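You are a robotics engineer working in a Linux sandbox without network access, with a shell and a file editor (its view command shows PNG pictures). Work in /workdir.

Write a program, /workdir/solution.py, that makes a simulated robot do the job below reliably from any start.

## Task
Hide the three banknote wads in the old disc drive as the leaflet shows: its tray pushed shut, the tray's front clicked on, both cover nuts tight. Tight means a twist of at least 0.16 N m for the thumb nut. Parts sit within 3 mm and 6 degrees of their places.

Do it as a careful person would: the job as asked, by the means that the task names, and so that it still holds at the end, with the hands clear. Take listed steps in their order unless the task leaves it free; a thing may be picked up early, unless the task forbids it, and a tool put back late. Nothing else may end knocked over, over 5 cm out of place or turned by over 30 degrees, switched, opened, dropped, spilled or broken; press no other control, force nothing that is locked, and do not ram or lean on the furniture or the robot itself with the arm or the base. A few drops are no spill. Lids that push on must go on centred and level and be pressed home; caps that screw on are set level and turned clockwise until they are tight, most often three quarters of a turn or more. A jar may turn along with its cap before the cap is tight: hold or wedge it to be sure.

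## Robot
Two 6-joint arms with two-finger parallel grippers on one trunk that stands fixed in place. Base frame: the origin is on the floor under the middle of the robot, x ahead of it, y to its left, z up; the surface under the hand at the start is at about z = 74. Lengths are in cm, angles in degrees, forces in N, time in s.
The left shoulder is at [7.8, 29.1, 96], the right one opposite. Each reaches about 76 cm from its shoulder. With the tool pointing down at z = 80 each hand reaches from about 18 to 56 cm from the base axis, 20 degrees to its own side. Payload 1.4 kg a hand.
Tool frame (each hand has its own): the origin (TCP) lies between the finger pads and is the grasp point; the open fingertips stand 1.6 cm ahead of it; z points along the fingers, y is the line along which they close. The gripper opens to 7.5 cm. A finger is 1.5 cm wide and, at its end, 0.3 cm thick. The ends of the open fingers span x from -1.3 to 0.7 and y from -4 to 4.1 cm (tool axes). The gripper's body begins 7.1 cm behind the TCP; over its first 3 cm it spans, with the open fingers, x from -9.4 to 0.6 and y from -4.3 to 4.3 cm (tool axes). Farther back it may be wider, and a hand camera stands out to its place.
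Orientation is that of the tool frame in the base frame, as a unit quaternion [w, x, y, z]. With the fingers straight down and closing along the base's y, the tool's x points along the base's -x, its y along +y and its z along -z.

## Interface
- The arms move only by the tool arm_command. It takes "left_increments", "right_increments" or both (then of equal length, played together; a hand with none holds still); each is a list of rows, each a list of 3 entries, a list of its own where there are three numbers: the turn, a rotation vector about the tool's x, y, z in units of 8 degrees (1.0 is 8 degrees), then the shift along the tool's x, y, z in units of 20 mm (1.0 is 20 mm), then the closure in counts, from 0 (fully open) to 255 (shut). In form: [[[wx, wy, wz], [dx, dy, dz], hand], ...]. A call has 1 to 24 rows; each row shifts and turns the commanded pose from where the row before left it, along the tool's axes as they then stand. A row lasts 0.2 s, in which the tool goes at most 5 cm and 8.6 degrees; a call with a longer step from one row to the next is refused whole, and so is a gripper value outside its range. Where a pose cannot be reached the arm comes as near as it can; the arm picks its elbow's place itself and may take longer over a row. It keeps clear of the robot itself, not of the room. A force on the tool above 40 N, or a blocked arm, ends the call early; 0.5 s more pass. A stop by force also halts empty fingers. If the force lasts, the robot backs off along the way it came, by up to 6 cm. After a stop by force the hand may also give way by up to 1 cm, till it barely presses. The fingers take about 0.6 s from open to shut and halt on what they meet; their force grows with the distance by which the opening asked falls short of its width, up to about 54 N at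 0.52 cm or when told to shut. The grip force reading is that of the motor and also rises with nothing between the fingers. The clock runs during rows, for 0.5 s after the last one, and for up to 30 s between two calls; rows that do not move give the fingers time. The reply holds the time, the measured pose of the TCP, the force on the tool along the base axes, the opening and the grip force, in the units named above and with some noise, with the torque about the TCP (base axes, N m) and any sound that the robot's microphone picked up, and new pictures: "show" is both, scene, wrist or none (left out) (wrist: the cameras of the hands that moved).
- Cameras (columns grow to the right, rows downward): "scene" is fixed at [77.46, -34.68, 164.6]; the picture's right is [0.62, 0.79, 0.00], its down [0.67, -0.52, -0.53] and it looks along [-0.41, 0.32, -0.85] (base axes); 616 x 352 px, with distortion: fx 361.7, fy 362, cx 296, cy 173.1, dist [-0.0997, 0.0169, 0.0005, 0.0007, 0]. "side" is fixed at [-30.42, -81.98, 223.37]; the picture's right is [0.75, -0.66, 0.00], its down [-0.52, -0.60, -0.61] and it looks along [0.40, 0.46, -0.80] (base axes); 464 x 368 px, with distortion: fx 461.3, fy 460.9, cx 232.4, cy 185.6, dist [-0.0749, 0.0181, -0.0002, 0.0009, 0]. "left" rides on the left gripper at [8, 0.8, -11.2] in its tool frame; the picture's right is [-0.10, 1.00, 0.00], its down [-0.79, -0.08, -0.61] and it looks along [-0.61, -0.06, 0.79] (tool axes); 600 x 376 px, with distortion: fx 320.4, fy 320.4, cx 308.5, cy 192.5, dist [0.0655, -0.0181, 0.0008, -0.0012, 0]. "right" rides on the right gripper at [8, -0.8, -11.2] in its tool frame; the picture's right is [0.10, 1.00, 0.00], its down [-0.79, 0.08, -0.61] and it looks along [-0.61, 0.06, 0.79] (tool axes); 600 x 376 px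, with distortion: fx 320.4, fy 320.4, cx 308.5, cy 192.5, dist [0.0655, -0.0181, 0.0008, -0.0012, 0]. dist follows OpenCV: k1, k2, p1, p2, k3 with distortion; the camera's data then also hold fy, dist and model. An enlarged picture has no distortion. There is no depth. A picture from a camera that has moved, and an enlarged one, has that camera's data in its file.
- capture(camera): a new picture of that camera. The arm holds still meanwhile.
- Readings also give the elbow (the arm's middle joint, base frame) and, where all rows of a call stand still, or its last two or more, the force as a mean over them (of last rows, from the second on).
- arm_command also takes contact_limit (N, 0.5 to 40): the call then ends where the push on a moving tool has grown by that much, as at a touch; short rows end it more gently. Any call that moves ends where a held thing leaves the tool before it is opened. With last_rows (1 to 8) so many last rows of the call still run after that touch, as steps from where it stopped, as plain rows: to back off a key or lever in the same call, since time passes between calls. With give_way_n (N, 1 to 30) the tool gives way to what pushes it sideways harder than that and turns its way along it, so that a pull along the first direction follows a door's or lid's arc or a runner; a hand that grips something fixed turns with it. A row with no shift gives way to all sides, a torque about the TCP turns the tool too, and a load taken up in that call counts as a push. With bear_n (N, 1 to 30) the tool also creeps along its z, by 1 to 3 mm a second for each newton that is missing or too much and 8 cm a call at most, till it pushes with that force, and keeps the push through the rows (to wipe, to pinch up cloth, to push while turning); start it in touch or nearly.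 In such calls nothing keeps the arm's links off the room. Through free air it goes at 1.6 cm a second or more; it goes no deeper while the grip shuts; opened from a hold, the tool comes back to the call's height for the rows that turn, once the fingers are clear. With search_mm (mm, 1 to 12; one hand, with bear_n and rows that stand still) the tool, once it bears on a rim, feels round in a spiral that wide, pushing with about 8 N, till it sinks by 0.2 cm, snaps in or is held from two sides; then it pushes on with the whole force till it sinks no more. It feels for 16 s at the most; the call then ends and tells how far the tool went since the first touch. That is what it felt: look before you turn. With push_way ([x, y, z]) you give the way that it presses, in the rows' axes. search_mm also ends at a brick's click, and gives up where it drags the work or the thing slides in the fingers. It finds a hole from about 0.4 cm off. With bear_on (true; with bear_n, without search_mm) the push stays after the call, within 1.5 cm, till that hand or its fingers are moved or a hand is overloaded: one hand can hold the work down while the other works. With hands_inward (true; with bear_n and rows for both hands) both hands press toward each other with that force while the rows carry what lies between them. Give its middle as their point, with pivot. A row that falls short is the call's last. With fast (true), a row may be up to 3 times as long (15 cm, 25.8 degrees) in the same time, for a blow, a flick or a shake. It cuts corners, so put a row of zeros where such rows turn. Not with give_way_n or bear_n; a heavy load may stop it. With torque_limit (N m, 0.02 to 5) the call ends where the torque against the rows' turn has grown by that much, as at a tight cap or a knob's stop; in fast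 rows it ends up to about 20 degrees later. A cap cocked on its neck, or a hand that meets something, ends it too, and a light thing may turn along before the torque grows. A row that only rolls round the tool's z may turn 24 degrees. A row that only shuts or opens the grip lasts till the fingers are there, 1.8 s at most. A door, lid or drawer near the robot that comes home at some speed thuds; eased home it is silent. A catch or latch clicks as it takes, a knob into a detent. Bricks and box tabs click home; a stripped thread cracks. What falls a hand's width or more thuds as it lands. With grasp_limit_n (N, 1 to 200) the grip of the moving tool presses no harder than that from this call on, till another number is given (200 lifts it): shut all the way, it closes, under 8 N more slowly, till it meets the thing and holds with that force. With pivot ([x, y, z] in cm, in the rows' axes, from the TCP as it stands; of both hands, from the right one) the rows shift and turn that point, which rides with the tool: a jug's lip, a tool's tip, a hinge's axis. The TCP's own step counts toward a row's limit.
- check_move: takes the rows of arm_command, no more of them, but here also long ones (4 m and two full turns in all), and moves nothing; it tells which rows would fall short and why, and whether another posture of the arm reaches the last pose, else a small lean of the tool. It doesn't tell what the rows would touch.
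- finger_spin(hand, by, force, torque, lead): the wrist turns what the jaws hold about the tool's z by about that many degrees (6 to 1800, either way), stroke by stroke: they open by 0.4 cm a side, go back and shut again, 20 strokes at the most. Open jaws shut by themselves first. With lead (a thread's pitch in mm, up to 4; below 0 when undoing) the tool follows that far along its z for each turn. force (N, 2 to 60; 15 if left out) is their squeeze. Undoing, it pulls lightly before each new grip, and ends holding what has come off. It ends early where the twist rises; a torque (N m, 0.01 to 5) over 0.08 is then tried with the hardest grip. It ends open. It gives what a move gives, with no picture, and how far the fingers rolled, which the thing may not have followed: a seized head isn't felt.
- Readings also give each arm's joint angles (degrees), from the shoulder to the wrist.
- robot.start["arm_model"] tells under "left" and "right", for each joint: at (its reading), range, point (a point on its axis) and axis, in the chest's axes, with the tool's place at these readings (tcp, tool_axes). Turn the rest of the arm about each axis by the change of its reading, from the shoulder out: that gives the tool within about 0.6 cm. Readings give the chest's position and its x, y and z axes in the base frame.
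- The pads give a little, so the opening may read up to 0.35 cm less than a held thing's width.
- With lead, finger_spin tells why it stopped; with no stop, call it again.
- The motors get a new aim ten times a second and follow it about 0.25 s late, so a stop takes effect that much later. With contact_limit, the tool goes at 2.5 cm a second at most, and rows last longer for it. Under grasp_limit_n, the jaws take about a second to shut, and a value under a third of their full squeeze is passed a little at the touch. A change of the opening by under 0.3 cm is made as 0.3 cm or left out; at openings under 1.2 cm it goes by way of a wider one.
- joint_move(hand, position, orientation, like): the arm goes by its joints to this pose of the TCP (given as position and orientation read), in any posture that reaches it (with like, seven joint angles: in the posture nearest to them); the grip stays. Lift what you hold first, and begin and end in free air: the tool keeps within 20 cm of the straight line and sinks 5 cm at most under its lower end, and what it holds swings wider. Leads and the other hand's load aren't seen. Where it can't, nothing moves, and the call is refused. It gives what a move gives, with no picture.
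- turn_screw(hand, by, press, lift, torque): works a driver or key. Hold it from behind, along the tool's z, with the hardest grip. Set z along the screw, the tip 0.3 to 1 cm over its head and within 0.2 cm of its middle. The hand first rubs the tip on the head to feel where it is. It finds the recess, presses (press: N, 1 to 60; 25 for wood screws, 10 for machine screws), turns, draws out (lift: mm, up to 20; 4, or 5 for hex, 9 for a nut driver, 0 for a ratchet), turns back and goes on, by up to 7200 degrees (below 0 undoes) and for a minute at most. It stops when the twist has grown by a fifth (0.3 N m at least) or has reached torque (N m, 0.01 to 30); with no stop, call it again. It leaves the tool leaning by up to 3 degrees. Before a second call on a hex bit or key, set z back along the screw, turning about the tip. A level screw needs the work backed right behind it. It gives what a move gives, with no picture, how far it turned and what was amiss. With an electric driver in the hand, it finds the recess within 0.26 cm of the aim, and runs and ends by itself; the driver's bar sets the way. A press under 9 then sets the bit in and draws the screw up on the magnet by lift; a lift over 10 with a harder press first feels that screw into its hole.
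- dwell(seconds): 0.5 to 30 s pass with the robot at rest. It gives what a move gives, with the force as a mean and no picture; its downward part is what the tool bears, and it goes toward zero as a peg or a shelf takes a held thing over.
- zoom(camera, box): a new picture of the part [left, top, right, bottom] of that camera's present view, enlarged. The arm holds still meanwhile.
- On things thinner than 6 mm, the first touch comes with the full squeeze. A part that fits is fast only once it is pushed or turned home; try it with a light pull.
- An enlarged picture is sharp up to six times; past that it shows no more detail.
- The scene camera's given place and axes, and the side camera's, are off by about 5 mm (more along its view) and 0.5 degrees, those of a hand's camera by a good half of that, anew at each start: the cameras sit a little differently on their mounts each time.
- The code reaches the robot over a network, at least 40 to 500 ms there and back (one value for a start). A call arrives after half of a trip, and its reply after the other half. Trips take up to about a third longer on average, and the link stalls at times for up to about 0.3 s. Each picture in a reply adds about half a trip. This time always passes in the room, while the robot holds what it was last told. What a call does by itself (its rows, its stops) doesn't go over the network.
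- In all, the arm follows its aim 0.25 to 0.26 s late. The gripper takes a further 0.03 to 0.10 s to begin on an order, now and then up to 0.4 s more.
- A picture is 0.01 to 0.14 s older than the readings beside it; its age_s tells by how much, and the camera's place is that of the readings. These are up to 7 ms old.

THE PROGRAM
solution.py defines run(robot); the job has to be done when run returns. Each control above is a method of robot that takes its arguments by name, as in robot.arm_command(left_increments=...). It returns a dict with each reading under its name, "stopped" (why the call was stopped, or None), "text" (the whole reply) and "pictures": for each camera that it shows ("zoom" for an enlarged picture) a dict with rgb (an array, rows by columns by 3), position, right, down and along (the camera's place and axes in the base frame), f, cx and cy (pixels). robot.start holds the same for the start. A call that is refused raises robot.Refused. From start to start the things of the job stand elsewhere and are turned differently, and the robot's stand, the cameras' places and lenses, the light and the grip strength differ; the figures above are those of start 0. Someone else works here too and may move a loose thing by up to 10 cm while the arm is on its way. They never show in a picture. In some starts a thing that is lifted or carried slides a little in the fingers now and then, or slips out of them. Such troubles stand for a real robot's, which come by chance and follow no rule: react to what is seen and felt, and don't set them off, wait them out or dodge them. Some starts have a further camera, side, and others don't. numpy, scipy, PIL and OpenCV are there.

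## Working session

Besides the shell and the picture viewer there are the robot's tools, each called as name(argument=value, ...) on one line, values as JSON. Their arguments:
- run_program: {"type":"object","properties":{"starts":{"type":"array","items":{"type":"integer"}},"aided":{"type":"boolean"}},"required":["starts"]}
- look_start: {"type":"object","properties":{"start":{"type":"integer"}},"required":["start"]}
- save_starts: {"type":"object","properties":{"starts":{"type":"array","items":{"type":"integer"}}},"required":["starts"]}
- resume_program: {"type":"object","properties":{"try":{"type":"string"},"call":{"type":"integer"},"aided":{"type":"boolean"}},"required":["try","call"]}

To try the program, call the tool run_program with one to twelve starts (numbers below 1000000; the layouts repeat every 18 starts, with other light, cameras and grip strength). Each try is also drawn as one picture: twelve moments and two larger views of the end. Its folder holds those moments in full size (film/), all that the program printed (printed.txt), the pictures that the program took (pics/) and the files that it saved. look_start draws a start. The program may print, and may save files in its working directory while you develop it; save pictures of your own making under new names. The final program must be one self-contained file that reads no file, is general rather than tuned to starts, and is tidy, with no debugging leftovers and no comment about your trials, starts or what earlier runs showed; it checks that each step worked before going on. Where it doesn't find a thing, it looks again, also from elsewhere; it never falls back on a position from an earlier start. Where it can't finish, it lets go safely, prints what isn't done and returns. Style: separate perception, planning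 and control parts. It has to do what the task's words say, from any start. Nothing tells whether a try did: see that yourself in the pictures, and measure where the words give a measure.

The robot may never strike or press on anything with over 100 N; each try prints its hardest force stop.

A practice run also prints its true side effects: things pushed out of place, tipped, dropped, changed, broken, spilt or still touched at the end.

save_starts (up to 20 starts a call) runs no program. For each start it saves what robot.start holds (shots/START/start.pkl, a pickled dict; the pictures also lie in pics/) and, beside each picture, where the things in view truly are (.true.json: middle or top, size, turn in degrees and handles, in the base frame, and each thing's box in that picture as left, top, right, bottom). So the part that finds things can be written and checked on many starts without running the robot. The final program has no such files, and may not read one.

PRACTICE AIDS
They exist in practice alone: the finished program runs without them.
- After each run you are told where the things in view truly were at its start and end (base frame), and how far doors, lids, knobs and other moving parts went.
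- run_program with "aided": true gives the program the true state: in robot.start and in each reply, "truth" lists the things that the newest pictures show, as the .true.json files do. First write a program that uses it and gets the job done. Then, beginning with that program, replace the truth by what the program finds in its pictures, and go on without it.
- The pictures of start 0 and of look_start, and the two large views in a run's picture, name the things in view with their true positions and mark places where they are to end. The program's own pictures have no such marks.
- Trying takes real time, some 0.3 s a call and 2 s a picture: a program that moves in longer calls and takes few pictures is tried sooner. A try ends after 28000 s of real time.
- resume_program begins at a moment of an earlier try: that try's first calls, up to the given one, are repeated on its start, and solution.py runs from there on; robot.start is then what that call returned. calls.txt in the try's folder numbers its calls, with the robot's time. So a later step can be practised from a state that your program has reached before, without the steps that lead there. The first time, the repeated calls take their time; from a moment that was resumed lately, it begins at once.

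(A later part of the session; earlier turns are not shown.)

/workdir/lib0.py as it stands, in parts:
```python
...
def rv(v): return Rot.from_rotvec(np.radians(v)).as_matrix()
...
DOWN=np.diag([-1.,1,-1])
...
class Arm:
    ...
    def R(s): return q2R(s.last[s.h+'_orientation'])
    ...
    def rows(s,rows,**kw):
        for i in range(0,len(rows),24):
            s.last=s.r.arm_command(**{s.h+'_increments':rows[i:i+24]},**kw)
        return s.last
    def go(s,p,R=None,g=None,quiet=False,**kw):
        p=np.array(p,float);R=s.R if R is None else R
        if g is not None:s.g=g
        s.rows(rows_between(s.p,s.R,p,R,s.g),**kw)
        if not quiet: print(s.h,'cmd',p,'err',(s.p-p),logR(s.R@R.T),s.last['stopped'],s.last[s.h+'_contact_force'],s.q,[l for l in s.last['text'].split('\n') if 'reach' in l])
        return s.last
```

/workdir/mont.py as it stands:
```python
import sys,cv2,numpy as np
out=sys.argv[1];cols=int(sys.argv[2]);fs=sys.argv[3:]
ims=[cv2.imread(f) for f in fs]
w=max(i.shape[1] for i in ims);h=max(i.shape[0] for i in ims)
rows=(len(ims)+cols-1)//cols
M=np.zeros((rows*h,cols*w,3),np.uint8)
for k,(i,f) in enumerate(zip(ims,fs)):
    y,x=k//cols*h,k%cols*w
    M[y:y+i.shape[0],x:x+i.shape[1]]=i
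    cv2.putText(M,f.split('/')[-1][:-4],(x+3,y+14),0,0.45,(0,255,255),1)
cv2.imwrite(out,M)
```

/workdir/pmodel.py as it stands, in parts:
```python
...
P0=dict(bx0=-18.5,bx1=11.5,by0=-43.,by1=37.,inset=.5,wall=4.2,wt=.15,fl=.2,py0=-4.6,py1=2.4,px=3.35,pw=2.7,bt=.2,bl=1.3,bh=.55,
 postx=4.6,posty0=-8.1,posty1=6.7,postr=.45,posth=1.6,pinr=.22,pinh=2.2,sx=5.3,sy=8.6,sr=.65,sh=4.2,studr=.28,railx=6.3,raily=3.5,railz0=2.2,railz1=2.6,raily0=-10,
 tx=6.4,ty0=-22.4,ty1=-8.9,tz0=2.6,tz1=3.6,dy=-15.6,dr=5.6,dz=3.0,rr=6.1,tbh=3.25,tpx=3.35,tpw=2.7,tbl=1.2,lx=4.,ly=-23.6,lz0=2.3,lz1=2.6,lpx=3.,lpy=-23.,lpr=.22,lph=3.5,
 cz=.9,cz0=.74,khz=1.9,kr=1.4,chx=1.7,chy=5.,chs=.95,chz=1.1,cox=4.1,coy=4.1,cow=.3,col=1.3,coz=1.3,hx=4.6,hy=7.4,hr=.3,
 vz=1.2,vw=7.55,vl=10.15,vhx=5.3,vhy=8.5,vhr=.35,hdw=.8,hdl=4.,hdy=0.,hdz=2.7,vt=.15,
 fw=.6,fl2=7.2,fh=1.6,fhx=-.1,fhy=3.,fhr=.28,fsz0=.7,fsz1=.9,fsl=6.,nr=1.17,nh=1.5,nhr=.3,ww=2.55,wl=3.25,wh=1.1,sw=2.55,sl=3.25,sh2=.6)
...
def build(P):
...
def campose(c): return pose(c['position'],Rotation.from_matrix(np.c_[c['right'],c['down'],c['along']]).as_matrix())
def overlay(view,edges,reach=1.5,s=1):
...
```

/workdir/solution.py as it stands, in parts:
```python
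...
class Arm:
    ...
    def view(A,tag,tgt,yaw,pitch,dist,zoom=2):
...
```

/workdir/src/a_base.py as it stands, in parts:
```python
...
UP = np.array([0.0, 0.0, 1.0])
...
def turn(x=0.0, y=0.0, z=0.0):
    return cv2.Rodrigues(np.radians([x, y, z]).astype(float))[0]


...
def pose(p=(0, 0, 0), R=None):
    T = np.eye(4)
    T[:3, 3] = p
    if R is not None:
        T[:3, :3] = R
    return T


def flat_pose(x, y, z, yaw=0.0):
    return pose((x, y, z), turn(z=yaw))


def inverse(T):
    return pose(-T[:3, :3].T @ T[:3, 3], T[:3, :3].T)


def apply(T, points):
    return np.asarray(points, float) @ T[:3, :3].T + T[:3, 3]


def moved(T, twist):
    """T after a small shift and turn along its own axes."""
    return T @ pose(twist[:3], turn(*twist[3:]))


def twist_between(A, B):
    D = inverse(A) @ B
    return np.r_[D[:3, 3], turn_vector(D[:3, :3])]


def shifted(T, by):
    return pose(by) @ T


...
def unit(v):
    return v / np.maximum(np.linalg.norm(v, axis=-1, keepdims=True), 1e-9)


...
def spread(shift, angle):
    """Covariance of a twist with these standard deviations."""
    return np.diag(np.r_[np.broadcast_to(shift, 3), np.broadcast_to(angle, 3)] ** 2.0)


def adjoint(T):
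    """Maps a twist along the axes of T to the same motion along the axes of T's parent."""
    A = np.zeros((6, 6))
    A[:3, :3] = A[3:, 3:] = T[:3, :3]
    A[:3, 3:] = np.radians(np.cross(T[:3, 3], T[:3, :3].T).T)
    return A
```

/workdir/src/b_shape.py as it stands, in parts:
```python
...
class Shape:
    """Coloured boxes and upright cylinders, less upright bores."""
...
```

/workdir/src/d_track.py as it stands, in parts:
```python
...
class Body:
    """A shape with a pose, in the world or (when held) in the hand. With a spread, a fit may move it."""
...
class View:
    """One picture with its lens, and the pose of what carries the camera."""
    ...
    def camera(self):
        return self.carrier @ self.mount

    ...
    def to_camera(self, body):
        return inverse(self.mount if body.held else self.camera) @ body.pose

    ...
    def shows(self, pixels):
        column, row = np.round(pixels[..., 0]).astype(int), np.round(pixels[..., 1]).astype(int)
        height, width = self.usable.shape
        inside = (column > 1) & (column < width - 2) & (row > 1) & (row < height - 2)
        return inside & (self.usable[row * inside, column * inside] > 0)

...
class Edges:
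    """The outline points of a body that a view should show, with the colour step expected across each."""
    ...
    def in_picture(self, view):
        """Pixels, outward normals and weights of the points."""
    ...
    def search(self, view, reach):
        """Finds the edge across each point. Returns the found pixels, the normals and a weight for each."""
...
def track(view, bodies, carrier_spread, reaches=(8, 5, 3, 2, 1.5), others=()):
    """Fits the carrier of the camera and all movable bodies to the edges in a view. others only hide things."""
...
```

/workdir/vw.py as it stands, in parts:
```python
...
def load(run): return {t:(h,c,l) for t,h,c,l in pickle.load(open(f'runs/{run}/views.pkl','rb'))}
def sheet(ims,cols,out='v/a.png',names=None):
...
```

View /workdir/v/a.png

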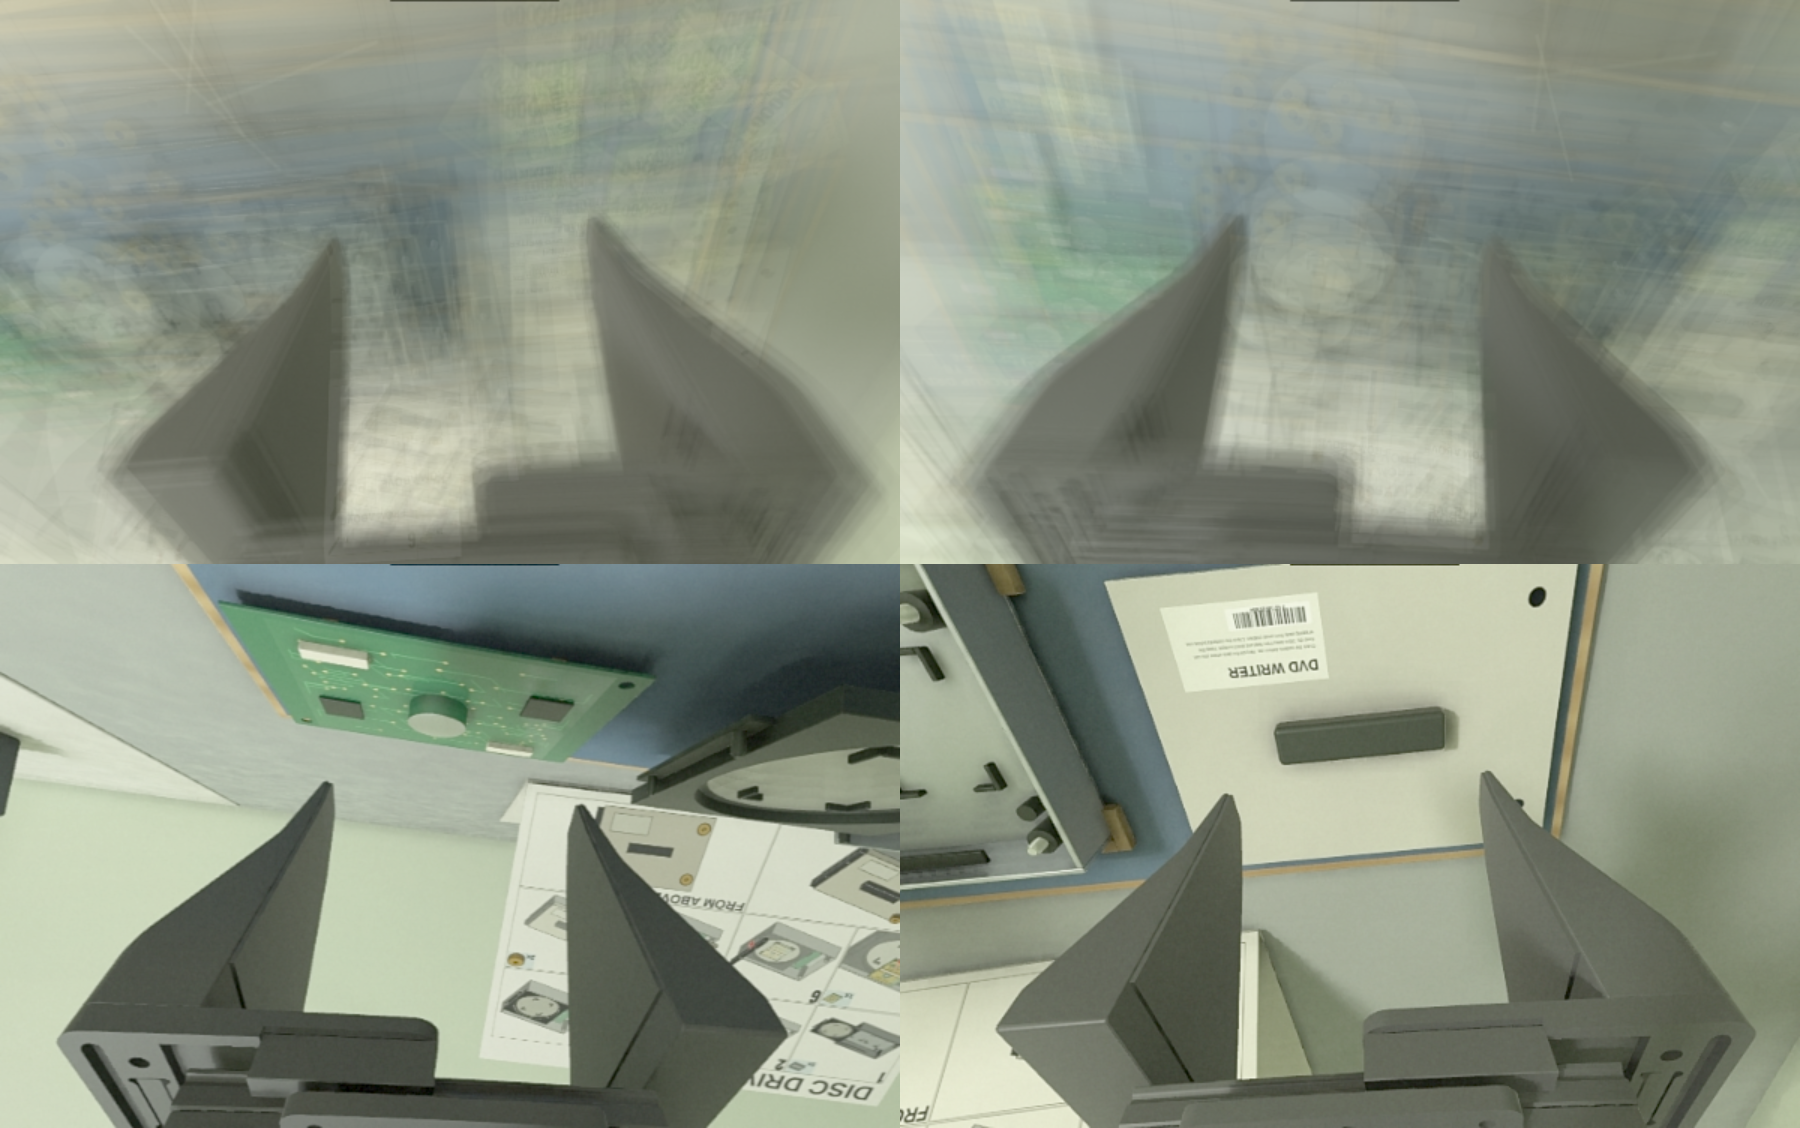

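```bash
cd /workdir; cat >> src/d_track.py <<'E'

class EdgeMaps:
    """For each direction and colour step, how strong an edge lies near each place of a view, at a coarse scale."""

    def __init__(self, view, cell=3):
        self.view, self.cell, self.maps = view, cell, {}
        level = cv2.blur(view.smooth, (7, 7)) + 15
        self.slopes = [cv2.Sobel(view.smooth, cv2.CV_32F, *way) / 4 / level for way in ((1, 0), (0, 1))]

    def get(self, normal, contrast):
        key = (round(np.arctan2(normal[1], normal[0]) * 8 / np.pi) % 16, *np.round(contrast * 2.2))
        if key not in self.maps:
            colour = np.float32(unit(np.array(key[1:])))
            gx, gy = (slope @ colour for slope in self.slopes)
            c, s = np.float32([np.cos(key[0] * np.pi / 8), np.sin(key[0] * np.pi / 8)])
            strength = np.maximum(gx * c + gy * s - 1.5 * abs(gy * c - gx * s) - 0.03, 0)
            strength = np.where(self.view.usable > 0, strength / (strength + 0.12), np.float32(0.08))
            strength = cv2.blur(cv2.dilate(strength, np.ones((self.cell + 1,) * 2)), (self.cell,) * 2)
            coarse = strength[self.cell // 2::self.cell, self.cell // 2::self.cell]
            self.maps[key] = np.pad(coarse, 40, constant_values=0.08)
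        return self.maps[key]

    def best_shifts(self, view, edges, reach, count=2):
        """The picture shifts, within reach, at which the edges fit best, with their scores."""
        n = min(38, int(reach / self.cell) + 1)
        total, weights = np.zeros((2 * n + 1, 2 * n + 1), np.float32), 5.0
        for e in edges:
            pixels, normals, weight = e.in_picture(view)
            cells = np.round((pixels - self.cell // 2) / self.cell).astype(int) + 40
            for k in np.flatnonzero(view.shows(pixels)):
                column, row = cells[k]
                total += self.get(normals[k], e.contrast[k])[row - n:row + n + 1, column - n:column + n + 1] * weight[k]
                weights += weight[k]
        found = []
        for _ in range(count):
            row, column = np.unravel_index(total.argmax(), total.shape)
            found.append((total[row, column] / weights, np.array([column - n, row - n]) * self.cell))
            total[max(0, row - 2):row + 3, max(0, column - 2):column + 3] = 0
        return found


def overall_match(bodies):
    return sum(body.match * body.seen for body in bodies) / (sum(body.seen for body in bodies) + 5)


def register(view, bodies, carrier_spread, others=(), reach=1.6, rolls=(-4.5, -1.5, 1.5, 4.5), tries=4):
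    """Like track, for a camera whose pose is only roughly known: searches over turns and shifts first."""
    prior, places = view.carrier, [body.pose for body in bodies]
    maps = EdgeMaps(view)
    edges = [Edges(view, body, [*bodies, *others]) for body in bodies if not body.held]
    local = np.vstack([apply(view.to_camera(e.body), e.points) for e in edges])
    if len(local) < 10:
        return 0.0
    middle = np.median(local, axis=0)
    guesses = []
    for roll, nearer in itertools.product(rolls, (-0.5, 0.5)):
        about = apply(prior @ view.mount, middle)
        start = pose(about + nearer * UP, turn(z=roll)) @ pose(-about) @ prior
        view.carrier = start
        for score, shift in maps.best_shifts(view, edges, reach * view.focal[0] / middle[2]):
            aside = -np.r_[shift / view.focal * middle[2], 0]
            guesses.append((score, shifted(start, view.camera[:3, :3] @ aside)))
    results = []
    for _, guess in sorted(guesses, key=lambda g: -g[0])[:tries]:
        view.carrier = guess
        for body, place in zip(bodies, places):
            body.pose = place
        track(view, bodies, carrier_spread, (7, 4, 2.5), others)
        results.append((overall_match(bodies), view.carrier))
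    view.carrier = max(results, key=lambda r: r[0])[1]
    for body, place in zip(bodies, places):
        body.pose = place
    track(view, bodies, carrier_spread, (4, 3, 2, 1.5), others)
    return overall_match(bodies)

E
cat > calib1.py <<'E'
from pmodel import *
from vw import load,sheet
import pickle,json,time,sys
LM=np.array([[60,376],[55,305],[120,240],[215,140],[238,150],[240,290],[380,290],[382,135],[402,130],[545,240],[595,315],[580,376]])
def mkview(c,h,base):
    T=campose(c);T[:3,3]-=base
    v=View(c,T@pose((0,0,14)),pose((0,0,-14)))
    poly=LM.astype(float)
    if h=='right':poly=np.c_[617-poly[:,0],poly[:,1]]
    poly=(poly-[308.5,192.5])/320.4*c['f']+[c['cx'],c['cy']]
    cv2.fillPoly(v.usable,[poly.astype(np.int32)],0)
    return v
def scene(S,start):
    th=json.load(open(f'shots/{start}/pics/000_scene.true.json'))['things']
    O=np.array([t for t in th if t['name']=='old disc drive'][0]['centre']);O[2]=74.8
    B=[('board',np.eye(4)),('drive',np.eye(4)),('tray',np.eye(4)),('disc',np.eye(4))]
    for t in th:
        c=np.array(t['centre'])-O;n=t['name'];y=t.get('yaw',0)+90
        if 'green' in n:B.append(('wad',flat_pose(c[0],c[1],0,y)))
        if 'slim' in n:B.append(('slim',flat_pose(c[0],c[1],.7,y)))
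        if 'card' in n:B.append(('card',flat_pose(c[0],c[1],0,y)))
        if 'cover' in n:B.append(('cover',flat_pose(c[0],c[1],0,y)))
        if 'nut' in n:B.append(('nut',flat_pose(c[0],c[1],0,0)))
        if 'front' in n:B.append(('front',flat_pose(c[0],c[1],.8,y-90) if t['tilt']==0 else flat_pose(c[0],c[1],.6,y-90)@pose(R=turn(y=-90))))
    return O,B
if __name__=='__main__':
    S=build(P0);res={};ims=[];names=[]
    for start in (1,12):
        V=load(f'007_start{start}');O,B=scene(S,start)
        for tag,(h,c,l) in V.items():
            if h not in('left','right'):continue
            t0=time.time()
            v=mkview(c,h,O);bodies=[Body(S[n],T) for n,T in B];prior=v.carrier
            if tag.endswith('z'):
                v.carrier=res[start,tag[:-1]];e=track(v,bodies,spread(.3,1));m=overall_match(bodies)
            else:
                m=register(v,bodies,spread(.7,3),reach=2.2,rolls=(-6,-3,0,3,6))
                e=track(v,bodies,spread(.7,3),(2,))
                ims.append(overlay(v,e));names.append(f'{start} {tag}')
                print(start,tag,round(m,2),twist_between(prior,v.carrier),round(time.time()-t0,1))
            res[start,tag]=v.carrier
    pickle.dump(res,open('cams.pkl','wb'))
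    sheet(ims[:12],3,names=names[:12])
E
python3 calib1.py
```

```text
1 drive 0.54 [ 0.32 -0.13  0.47 -1.61  1.15 -2.06] 0.7
1 driveb 0.5 [ 0.46 -0.18  0.52 -2.29  0.68 -2.32] 0.6
1 drive45 0.53 [ 0.22 -0.02  0.79 -0.5   0.09 -2.46] 0.6
1 drive90 0.49 [ 0.01  0.17  0.91  0.33  0.17 -3.  ] 0.6
1 drive90t 0.53 [ 0.03 -0.12  0.64  0.65  0.58 -3.45] 0.6
1 drive130 0.48 [-0.1   0.03  0.52  2.21  0.04 -3.19] 0.7
1 tray 0.6 [ 0.4  -0.21  0.69 -2.25  0.59 -2.78] 0.7
1 tray90 0.63 [-0.25  0.    0.62  1.07  0.52 -2.63] 0.7
1 tray90t 0.53 [-0.06 -0.06  0.57  1.61  1.45 -3.56] 0.9
1 tray0t 0.57 [ 0.09  0.12  0.48 -1.42  0.61 -3.18] 0.7
1 card 0.62 [ 0.19 -0.13  0.59 -2.11  0.68 -2.83] 0.6
1 card60 0.63 [-0.06 -0.12  0.48  0.19  0.23 -2.91] 0.7
1 card-60 0.63 [ 0.14  0.14  0.22 -0.95  1.85 -0.98] 0.5
1 cardlow 0.53 [-0.1   0.19  0.61 -1.08  1.05 -3.13] 0.6
1 slim 0.6 [ 0.   -0.01  0.51 -1.26  0.33 -2.79] 0.6
1 slim70 0.58 [-0.14 -0.15  0.14  1.51  0.9  -3.29] 0.6
1 nuts 0.5 [ 0.39  0.11  0.68 -0.83  0.57 -2.52] 0.7
1 nuts70 0.53 [-0.13 -0.    0.64  0.5   0.65 -3.45] 0.7
1 front 0.49 [ 0.57 -0.14  0.82 -1.1   0.98 -1.76] 0.6
1 front60 0.45 [ 0.25  0.09  0.66 -0.33  0.59 -2.36] 0.6
1 front130 0.32 [ 0.01  0.17 -1.14  2.07  2.28 -2.21] 0.5
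1 cover 0.66 [ 0.12 -0.11  0.41 -1.07  0.15  1.11] 0.6
1 cover-60 0.58 [ 0.23 -0.    0.12  1.11 -0.21  1.03] 0.6
1 cover80 0.64 [-0.18  0.06  0.4  -0.8  -0.57  0.69] 0.5
1 wads 0.53 [ 0.06  0.1   0.25 -0.59  0.56  1.59] 0.6
1 wads-60 0.6 [ 0.42  0.02  0.25  1.35 -0.48  0.63] 0.6
1 Ldrive-80t 0.54 [ 0.3  -0.45  0.12  1.57  0.35  1.34] 0.9
1 Ldrive-30t 0.51 [ 0.28 -0.38  0.4  -0.17  0.32  1.9 ] 0.8
1 Lfront-120 0.41 [-0.17 -0.52  0.45  2.97  0.14  0.38] 0.6
12 drive 0.56 [ 0.28 -0.24 -0.46 -1.44  0.94 -2.52] 0.7
12 drive45 0.55 [ 0.16 -0.07 -0.28 -0.3   0.94 -2.83] 0.7
12 drive90 0.57 [ 0.18 -0.09 -0.16 -0.    0.78 -2.97] 0.6
12 drive90t 0.57 [ 0.28 -0.06 -0.28  0.34  1.37 -3.48] 0.7
12 drive130 0.53 [ 0.08  0.07 -0.2   0.77  1.05 -2.83] 0.8
12 tray 0.6 [ 0.36 -0.29 -0.26 -1.79  1.36 -2.99] 0.7
12 tray90 0.66 [ 0.04  0.03 -0.26  0.41  1.22 -2.84] 0.7
12 tray90t 0.6 [ 0.09  0.09 -0.19  0.6   1.88 -3.51] 0.9
12 tray0t 0.56 [ 0.17  0.08 -0.46 -1.13  1.27 -3.2 ] 0.7
12 card 0.64 [ 0.29 -0.14 -0.29 -1.83  1.59 -2.84] 0.6
12 card60 0.67 [ 0.09 -0.05 -0.32 -0.23  1.02 -2.98] 0.7
12 card-60 0.63 [ 0.03  0.13 -0.65 -0.27  2.48 -1.59] 0.5
12 cardlow 0.53 [ 0.11  0.12 -0.52 -1.52  2.23 -2.95] 0.6
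12 slim 0.59 [ 0.12  0.02 -0.36 -1.05  1.25 -2.81] 0.6
12 slim70 0.58 [-0.04  0.04 -0.48  0.42  1.54 -3.67] 0.7
12 nuts 0.6 [ 0.13  0.2  -0.22  0.51  1.75 -2.46] 0.7
12 nuts70 0.54 [ 0.12  0.06 -0.23  0.24  1.33 -3.49] 0.7
12 front 0.64 [ 0.23 -0.04 -0.08 -0.18  1.44 -2.26] 0.7
12 front60 0.58 [-0.02 -0.11 -0.29 -0.26  1.84 -2.55] 0.6
12 front130 0.5 [ 0.34  0.09 -0.05  1.48  0.71 -3.17] 0.6
12 cover 0.62 [0.9  0.05 0.16 3.89 1.23 0.71] 0.6
12 cover-60 0.61 [ 0.39 -0.41 -0.16  3.54 -3.   -2.49] 0.7
12 cover80 0.63 [0.3  0.7  0.76 0.91 3.97 3.27] 0.5
12 wads 0.54 [1.28 0.35 0.09 5.31 0.7  1.22] 0.6
12 wads-60 0.32 [-1.29 -1.32  0.05  2.8   3.5  -0.55] 0.6
12 Ldrive-80t 0.26 [ 0.44 -2.51  0.34  1.79  0.41 -1.69] 0.9
12 Ldrive-30t 0.55 [ 1.99 -1.46  0.06  4.81  0.3   1.71] 0.8
12 Lfront-120 0.45 [ 2.96 -0.19  0.8   0.14 -1.22 -2.84] 0.6
```

View /workdir/v/a.png

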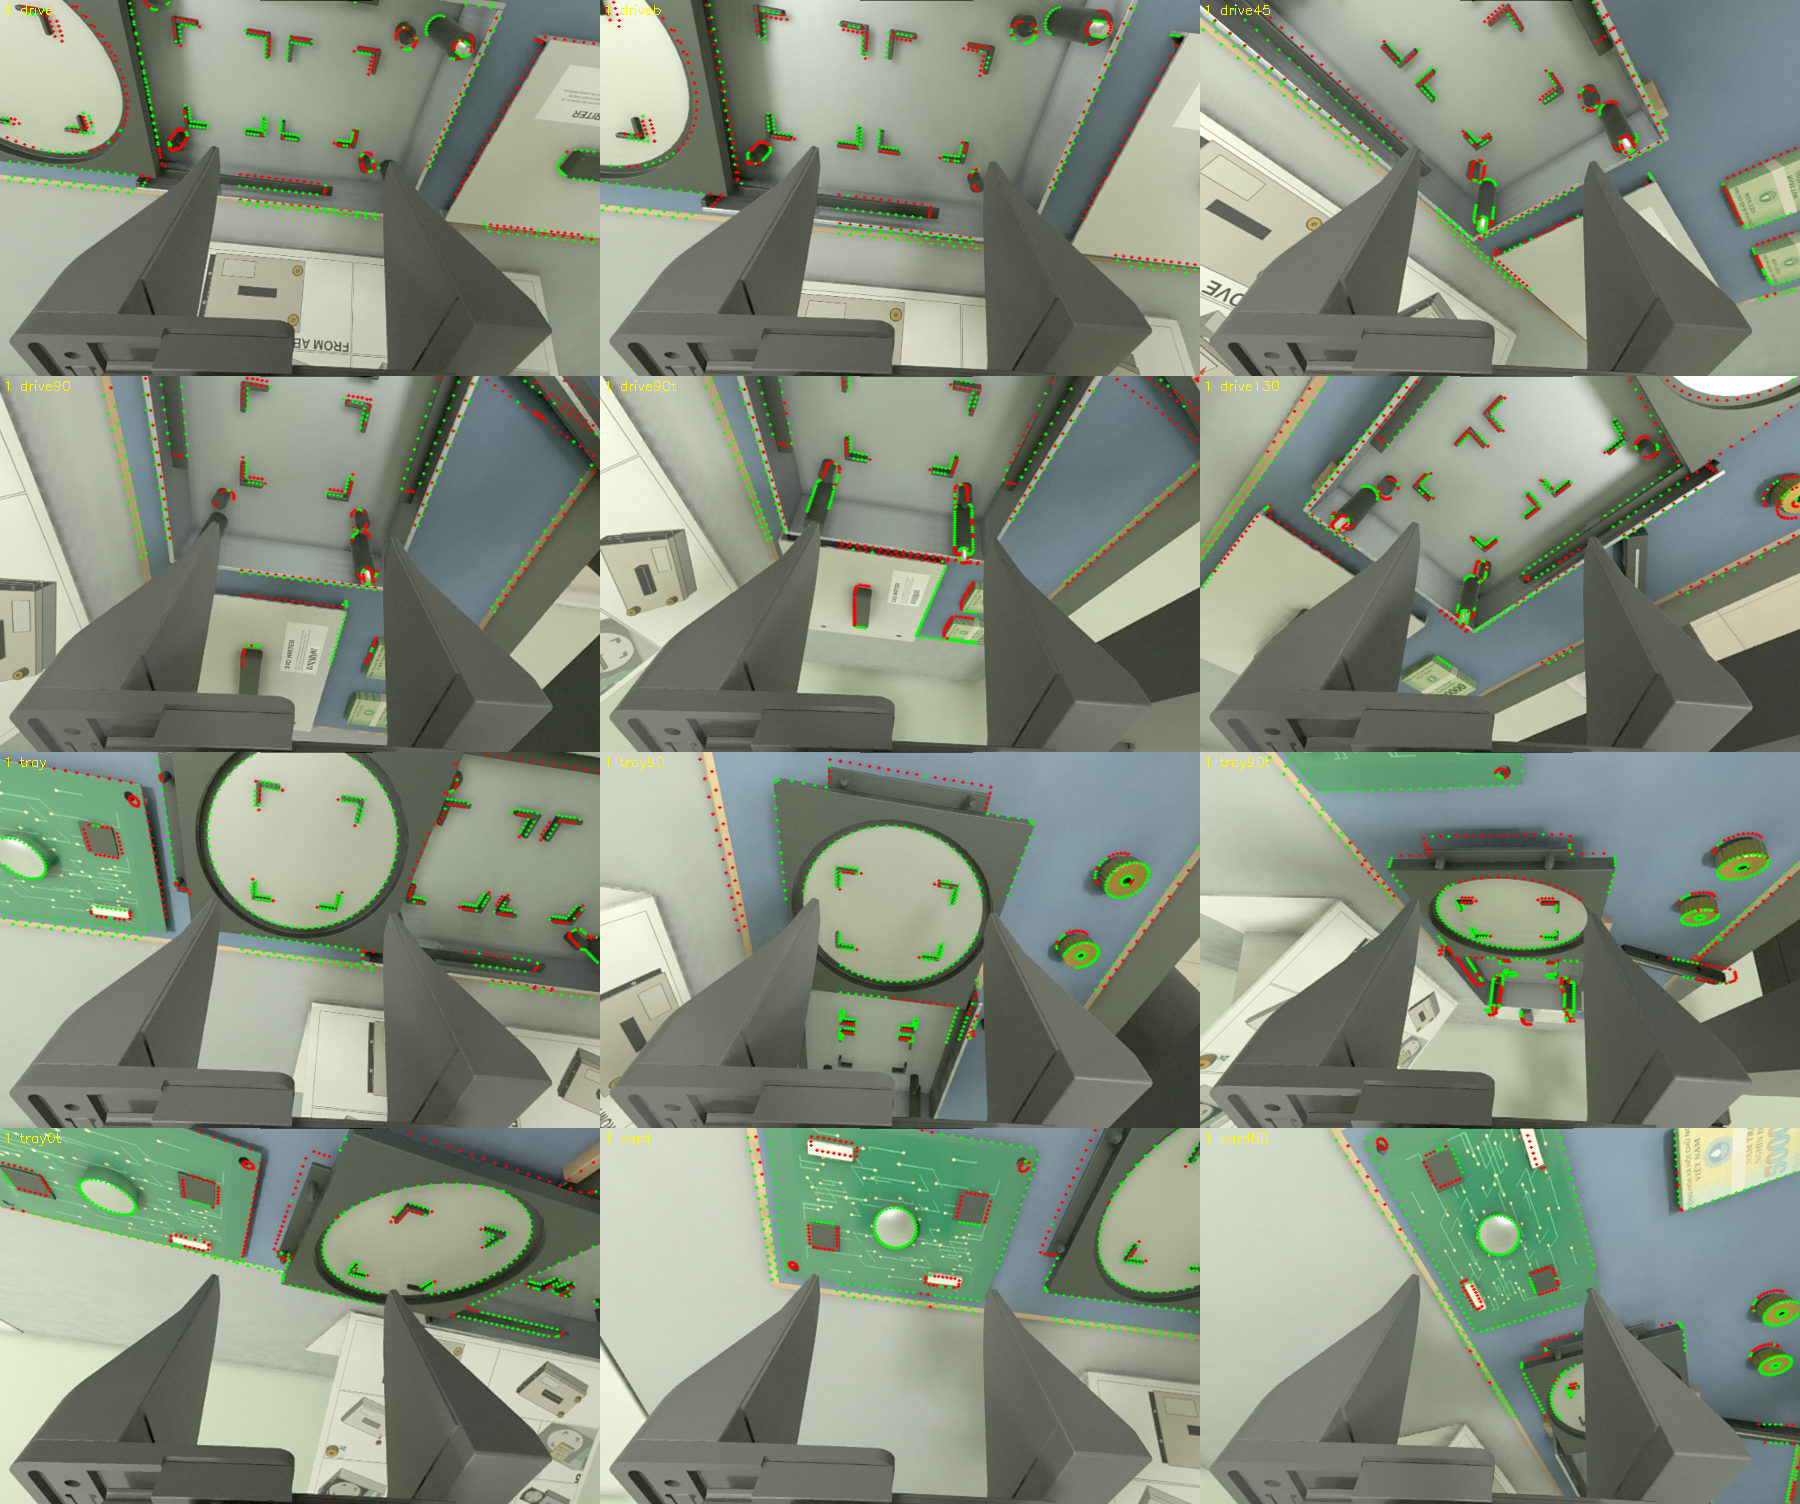

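```bash
cd /workdir; cat > calib2.py <<'E'
from calib1 import *
import os,scipy.sparse as sp,scipy.sparse.linalg as spl
def locate(sh,pts):
    """linear map from packed primitive numbers to points"""
    n=len(pts);nb=len(sh.low);rings=np.vstack([sh.cylinders,sh.bores])
    M=np.zeros((n,3,nb*6+len(rings)*5));done=np.zeros(n,bool)
    for i in list(range(len(rings)))[::-1]:
        x,y,r,z0,z1=rings[i];d=pts[:,:2]-(x,y);w=(pts[:,2]-z0)/(z1-z0)
        k=(abs(np.hypot(*d.T)-r)<1e-6)&(w>-1e-6)&(w<1+1e-6)&~done;o=nb*6+i*5
        M[k,0,o]=1;M[k,1,o+1]=1;M[k,0,o+2]=d[k,0]/r;M[k,1,o+2]=d[k,1]/r;M[k,2,o+3]=1-w[k];M[k,2,o+4]=w[k];done|=k
    for i in list(range(nb))[::-1]:
        u=(pts-sh.low[i])/(sh.high[i]-sh.low[i])
        k=((u>-1e-6)&(u<1+1e-6)).all(1)&(((abs(u)<1e-6)|(abs(u-1)<1e-6)).sum(1)>=2)&~done
        for a in range(3):M[k,a,i*3+a]=1-u[k,a];M[k,a,nb*3+i*3+a]=u[k,a]
        done|=k
    return M
def pack(sh): return np.r_[sh.low.ravel(),sh.high.ravel(),sh.cylinders.ravel(),sh.bores.ravel()]
P=dict(P0)
if os.path.exists('P.json'):P.update(json.load(open('P.json')))
keys=list(P);cams=pickle.load(open('cams.pkl','rb'))
SE=Shape._sample_edges
data=[];objs={}
for start in (1,12):
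    V=load(f'007_start{start}');O,B=scene(None,start);objs[start]=[[n,T,T] for n,T in B]
    for tag,(h,c,l) in V.items():
        if (start,tag) in cams and not(start==12 and (tag.startswith('wads-60') or tag[0]=='L')) and not tag.startswith('front130') or (start,tag)==(12,'front130z'):
            v=mkview(c,h,O);v.carrier=cams[start,tag];data.append((start,tag,v))
if os.path.exists('objs.pkl'):objs=pickle.load(open('objs.pkl','rb'))
for it,reach in enumerate(eval(sys.argv[1])):
    S=build(P);Shape._sample_edges=lambda s:None
    D={n:np.zeros((len(pack(S[n])),len(keys))) for n in S}
    for j,k in enumerate(keys):
        S2=build({**P,k:P[k]+1e-4})
        for n in S:D[n][:,j]=(pack(S2[n])-pack(S[n]))/1e-4
    Shape._sample_edges=SE
    np_=len(keys);oi={};N=np_
    for s in objs:
        for i in range(4,len(objs[s])):oi[s,i]=N;N+=6
    H=np.zeros((N,N));g=np.zeros(N);ms=[]
    for start,tag,v in data:
        bodies=[Body(S[n],T) for n,T,_ in objs[start]]
        r=reach*(1.5 if tag.endswith('z') else 1)
        E=track(v,bodies,spread(.3,1),(r,r*.6));ms.append(overall_match(bodies))
        Js=[];rs=[];ws=[]
        for i,e in enumerate(E):
            if len(e.points)==0:continue
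            n=objs[start][i][0];t,nm,w=e.search(v,r);tc=v.to_camera(e.body);local=apply(tc,e.points)
            miss=((t-v.pixels(local))*nm).sum(1);pull=nm*v.focal/local[:,2:];pull=np.c_[pull,-(pull*local[:,:2]).sum(1)/local[:,2]]
            ic=np.c_[pull,np.radians(np.cross(local,pull))];J=np.zeros((len(miss),N+6))
            J[:,N:]=-ic@adjoint(inverse(v.mount))
            if i>=4:J[:,oi[start,i]:oi[start,i]+6]=ic@adjoint(tc)
            J[:,:np_]=np.einsum('na,nak->nk',pull@tc[:3,:3],locate(S[n],e.points))@D[n]
            Js.append(J);rs.append(miss);ws.append(w/(1+(miss/r)**2)**2/4)
        J=np.vstack(Js);r_=np.concatenate(rs);w=np.concatenate(ws);h=J.T@(J*w[:,None]);b=J.T@(r_*w)
        Ci=np.linalg.inv(h[N:,N:]+np.eye(6)*.1);H+=h[:N,:N]-h[:N,N:]@Ci@h[N:,:N];g+=b[:N]-h[:N,N:]@Ci@b[N:]
    for j,k in enumerate(keys):
        w=1/(.02 if k in('bx0','bx1','by0','by1') else .3)**2;H[j,j]+=w;g[j]+=w*(P0[k]-P[k])
    for (s,i),o in oi.items():
        n,T,T0=objs[s][i];W=np.linalg.inv(spread((.04,.04,.04 if n in('slim','front') else .001),(.01,.01,.4)) if abs(T0[2,2])>.5 else spread((.04,.04,.04),(.4,.4,.01)))
        H[o:o+6,o:o+6]+=W;g[o:o+6]+=W@twist_between(T,T0)
    d=np.linalg.solve(H,g);sd=np.sqrt(np.diag(np.linalg.inv(H)))
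    for j,k in enumerate(keys):P[k]=float(P[k]+d[j])
    for (s,i),o in oi.items():objs[s][i][1]=moved(objs[s][i][1],d[o:o+6])
    print(it,reach,np.mean(ms).round(3),flush=True)
print(' '.join(f'{k}={P[k]:.2f}'+(f'(?{sd[j]:.2f})' if sd[j]>.025 else '') for j,k in enumerate(keys)))
for s in objs:print(s,[(n,T[:3,3].round(2).tolist()) for n,T,_ in objs[s][4:]])
json.dump(P,open('P.json','w'));pickle.dump(objs,open('objs.pkl','wb'))
for start,tag,v in data:cams[start,tag]=v.carrier
pickle.dump(cams,open('cams.pkl','wb'))
S=build(P);ims=[];names=[]
for start,tag,v in data:
    if (start,tag) in [(12,'drivez'),(12,'drive90tz'),(1,'Ldrive-80tz'),(12,'tray90tz'),(12,'tray0tz'),(12,'cardz'),(12,'cardlowz'),(12,'frontz'),(1,'frontz'),(12,'nuts70z'),(1,'cover-60z'),(1,'wads-60z')]:
        bodies=[Body(S[n],T) for n,T,_ in objs[start]];ims.append(overlay(v,track(v,bodies,spread(.3,1),(2,))));names.append(tag)
sheet(ims,3,names=names)
E
rm -f P.json objs.pkl; time python3 calib2.py "[7,7,5,5,4,3,3,2,2]"
```

```text
0 7 0.552
1 7 0.72
2 5 0.768
3 5 0.778
4 4 0.782
5 3 0.786
6 3 0.79
7 2 0.794
8 2 0.795
bx0=-18.48 bx1=11.45 by0=-42.99 by1=36.99 inset=0.58 wall=4.10 wt=0.27 fl=0.23 py0=-4.42 py1=2.60 px=3.36 pw=2.66 bt=0.25 bl=1.20 bh=0.78 postx=4.81 posty0=-7.82 posty1=6.60 postr=0.48 posth=1.49 pinr=0.11(?0.08) pinh=1.99(?0.11) sx=5.21 sy=8.70 sr=0.68 sh=4.17 studr=0.29 railx=6.23 raily=4.19 railz0=2.45 railz1=2.69 raily0=-9.95(?0.09) tx=6.39 ty0=-22.51 ty1=-8.74 tz0=2.81 tz1=3.62 dy=-15.62 dr=5.60 dz=3.03 rr=6.12 tbh=3.32 tpx=3.33 tpw=2.62 tbl=0.97 lx=3.99 ly=-23.42 lz0=2.84 lz1=3.03 lpx=3.02 lpy=-23.08(?0.03) lpr=0.20 lph=3.82(?0.03) cz=0.83 cz0=0.31 khz=1.78 kr=1.40 chx=1.81 chy=4.81 chs=1.01 chz=0.98 cox=3.85 coy=4.31 cow=0.33 col=1.27 coz=1.21 hx=4.58(?0.05) hy=7.19(?0.05) hr=0.17(?0.04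) vz=1.35 vw=7.56 vl=10.12 vhx=5.21 vhy=8.58 vhr=0.40 hdw=0.91 hdl=4.16 hdy=0.13 hdz=2.55(?0.03) vt=0.18 fw=0.60 fl2=7.14 fh=1.49(?0.03) fhx=-0.02(?0.08) fhy=3.28(?0.09) fhr=0.34(?0.07) fsz0=0.68 fsz1=0.90 fsl=5.99(?0.30) nr=1.15 nh=1.35 nhr=0.34 ww=2.50 wl=3.11 wh=1.07 sw=2.52 sl=3.20 sh2=0.55(?0.04)
1 [('wad', [-12.69, 30.53, 0.0]), ('wad', [-12.69, 21.5, 0.0]), ('card', [4.01, -33.53, -0.0]), ('slim', [-11.01, -33.04, 0.69]), ('cover', [1.99, 25.16, -0.0]), ('front', [-16.1, -0.71, 0.56]), ('nut', [-14.0, -13.51, 0.0]), ('nut', [-14.01, -19.52, 0.0])]
12 [('wad', [-14.63, 30.52, 0.0]), ('wad', [-12.73, 21.54, 0.0]), ('card', [4.01, -33.53, 0.0]), ('slim', [-11.01, -33.04, 0.69]), ('cover', [2.0, 25.15, -0.0]), ('front', [-14.17, 0.0, 0.75]), ('nut', [-14.01, -13.49, 0.0]), ('nut', [-14.02, -19.51, 0.0])]
real	0m45.057s
user	1m26.819s
sys	0m0.731s
```

View /workdir/v/a.png

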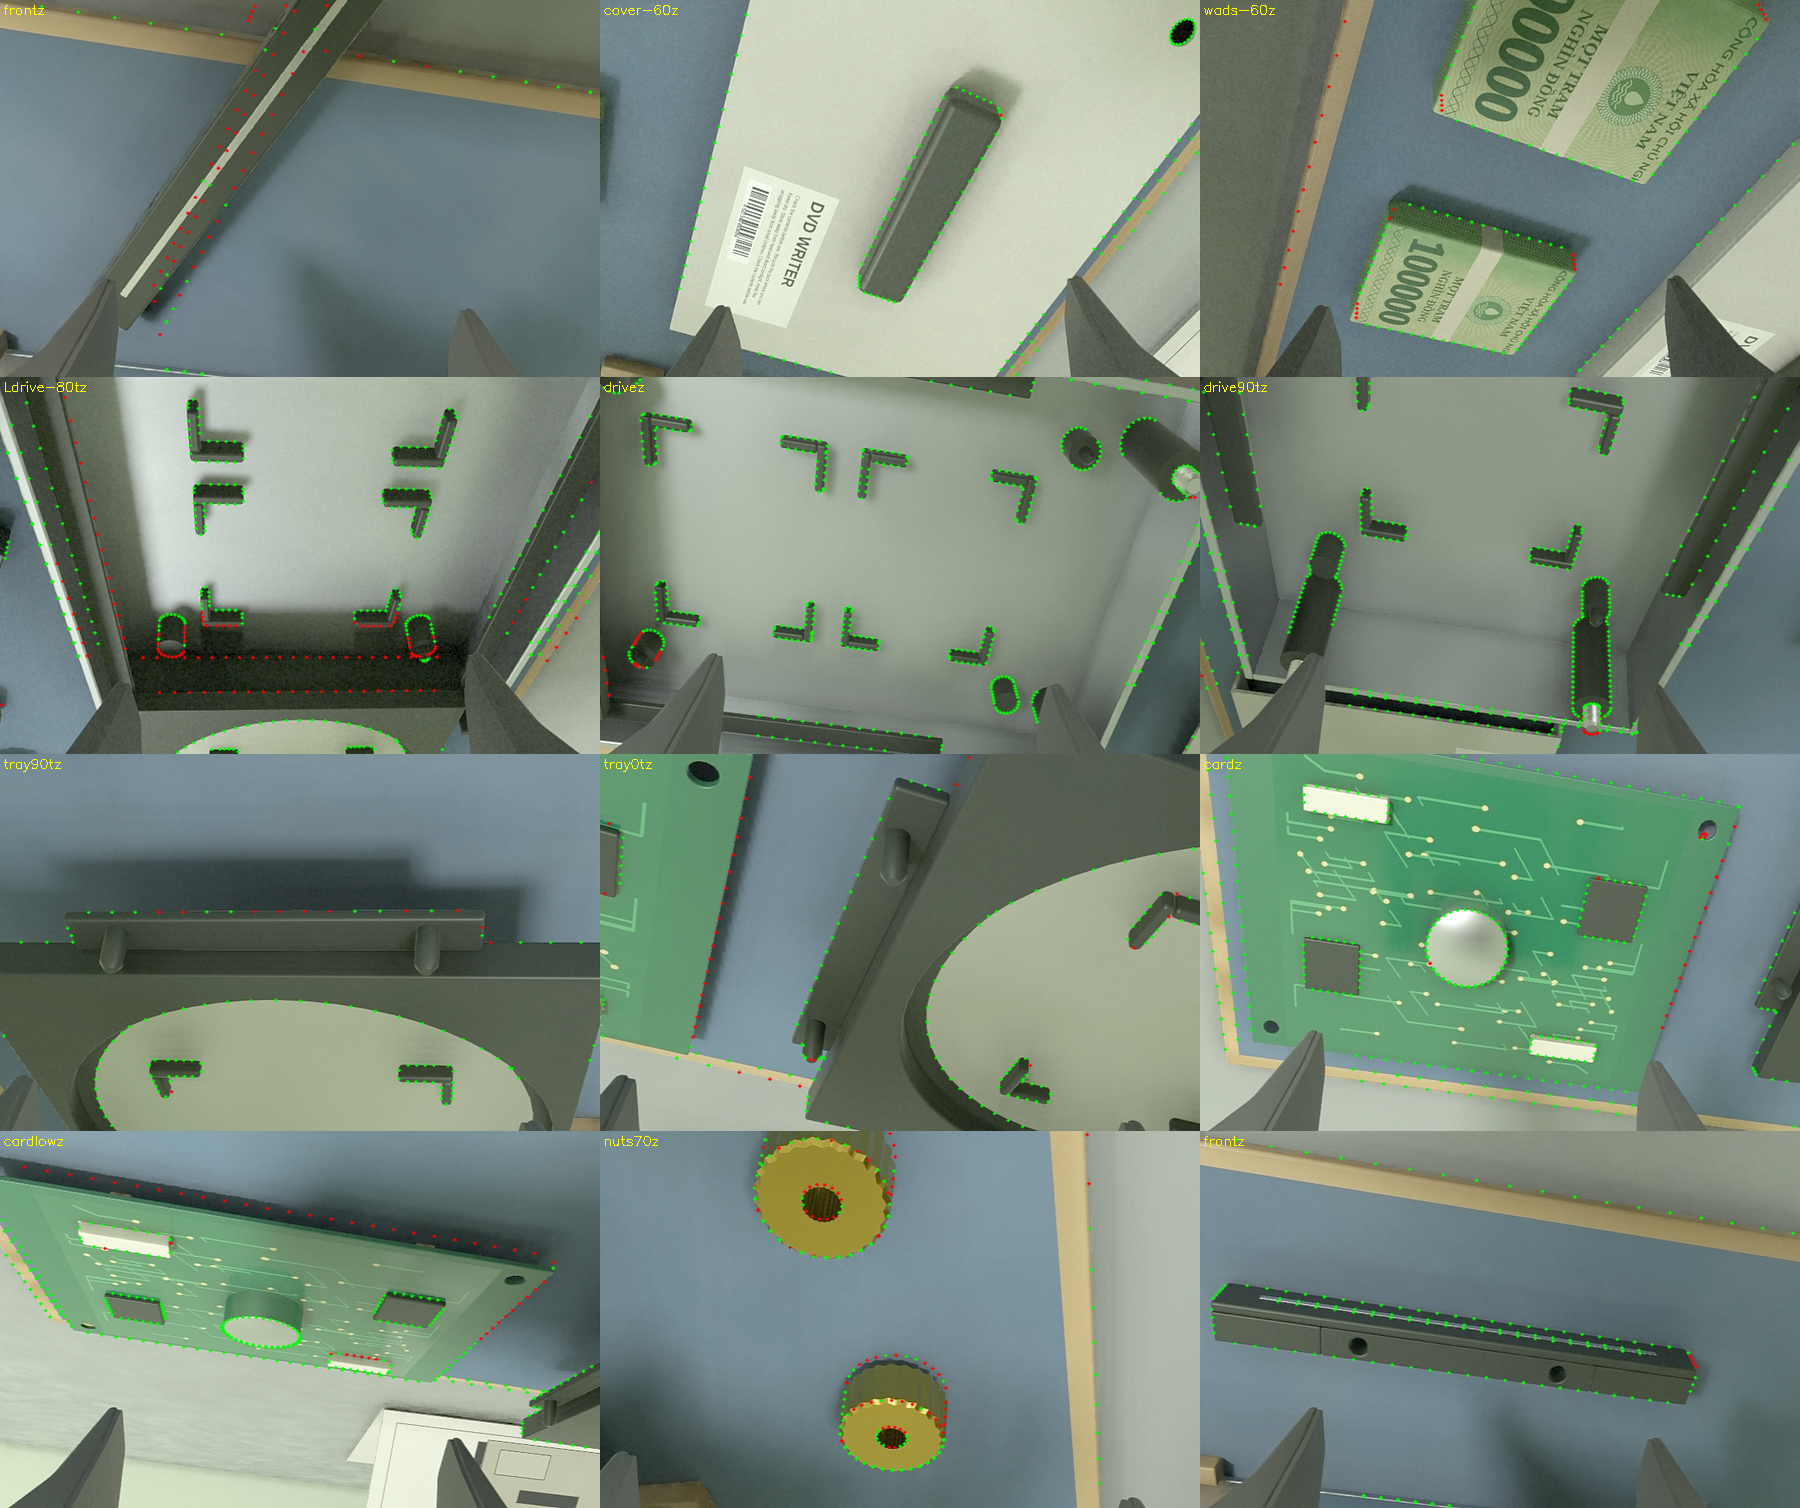

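```bash
cd /workdir
cat lib0.py > solution.py; cat >> solution.py <<'E'
import pickle
def run(robot):
    L=Arm(robot,'left');R=Arm(robot,'right')
    out=[]
    def shot(A,tag,box=None):
        if box is None:c=robot.capture(camera=A.h)['pictures'][A.h]
        else:c=robot.zoom(camera=A.h,box=box)['pictures']['zoom']
        out.append((tag,A.h,c,dict(A.last)))
    L.go([45,30,100],rv([0,0,30])@rv([0,-50,0])@DOWN)
    R.go([45,-35,100],rv([0,0,10])@rv([0,-50,0])@DOWN)
    for A in (L,R):
        for g in (0,60,120,180,230,255,120,0):
            A.g=g;A.rows([[[0,0,0],[0,0,0],g]]*3)
            print(A.h,g,A.last[A.h+'_opening'],A.last[A.h+'_grip_force'],A.last['time_s'])
            shot(A,f'{A.h}{g}')
            if g in(0,120,255):shot(A,f'{A.h}{g}z',[200,120,420,258])
    R.go([36,-8,96],DOWN);R.go([36,-8,96],DOWN)
    L.go([38,22,97],rv([0,0,-90])@rv([0,-40,0])@DOWN)
    L.go([38,8,97],rv([0,0,-90])@rv([0,-62,0])@DOWN)
    shot(L,'side');shot(L,'sidez',[200,0,420,138]);out.append(('R','right',None,dict(R.last)))
    R.go([36,-8,96],rv([0,0,90])@DOWN);R.go([36,-8,96],rv([0,0,90])@DOWN)
    shot(L,'back');shot(L,'backz',[200,0,420,138]);out.append(('R2','right',None,dict(R.last)))
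    pickle.dump(out,open('views.pkl','wb'))
E
```

```text
(no output)
```

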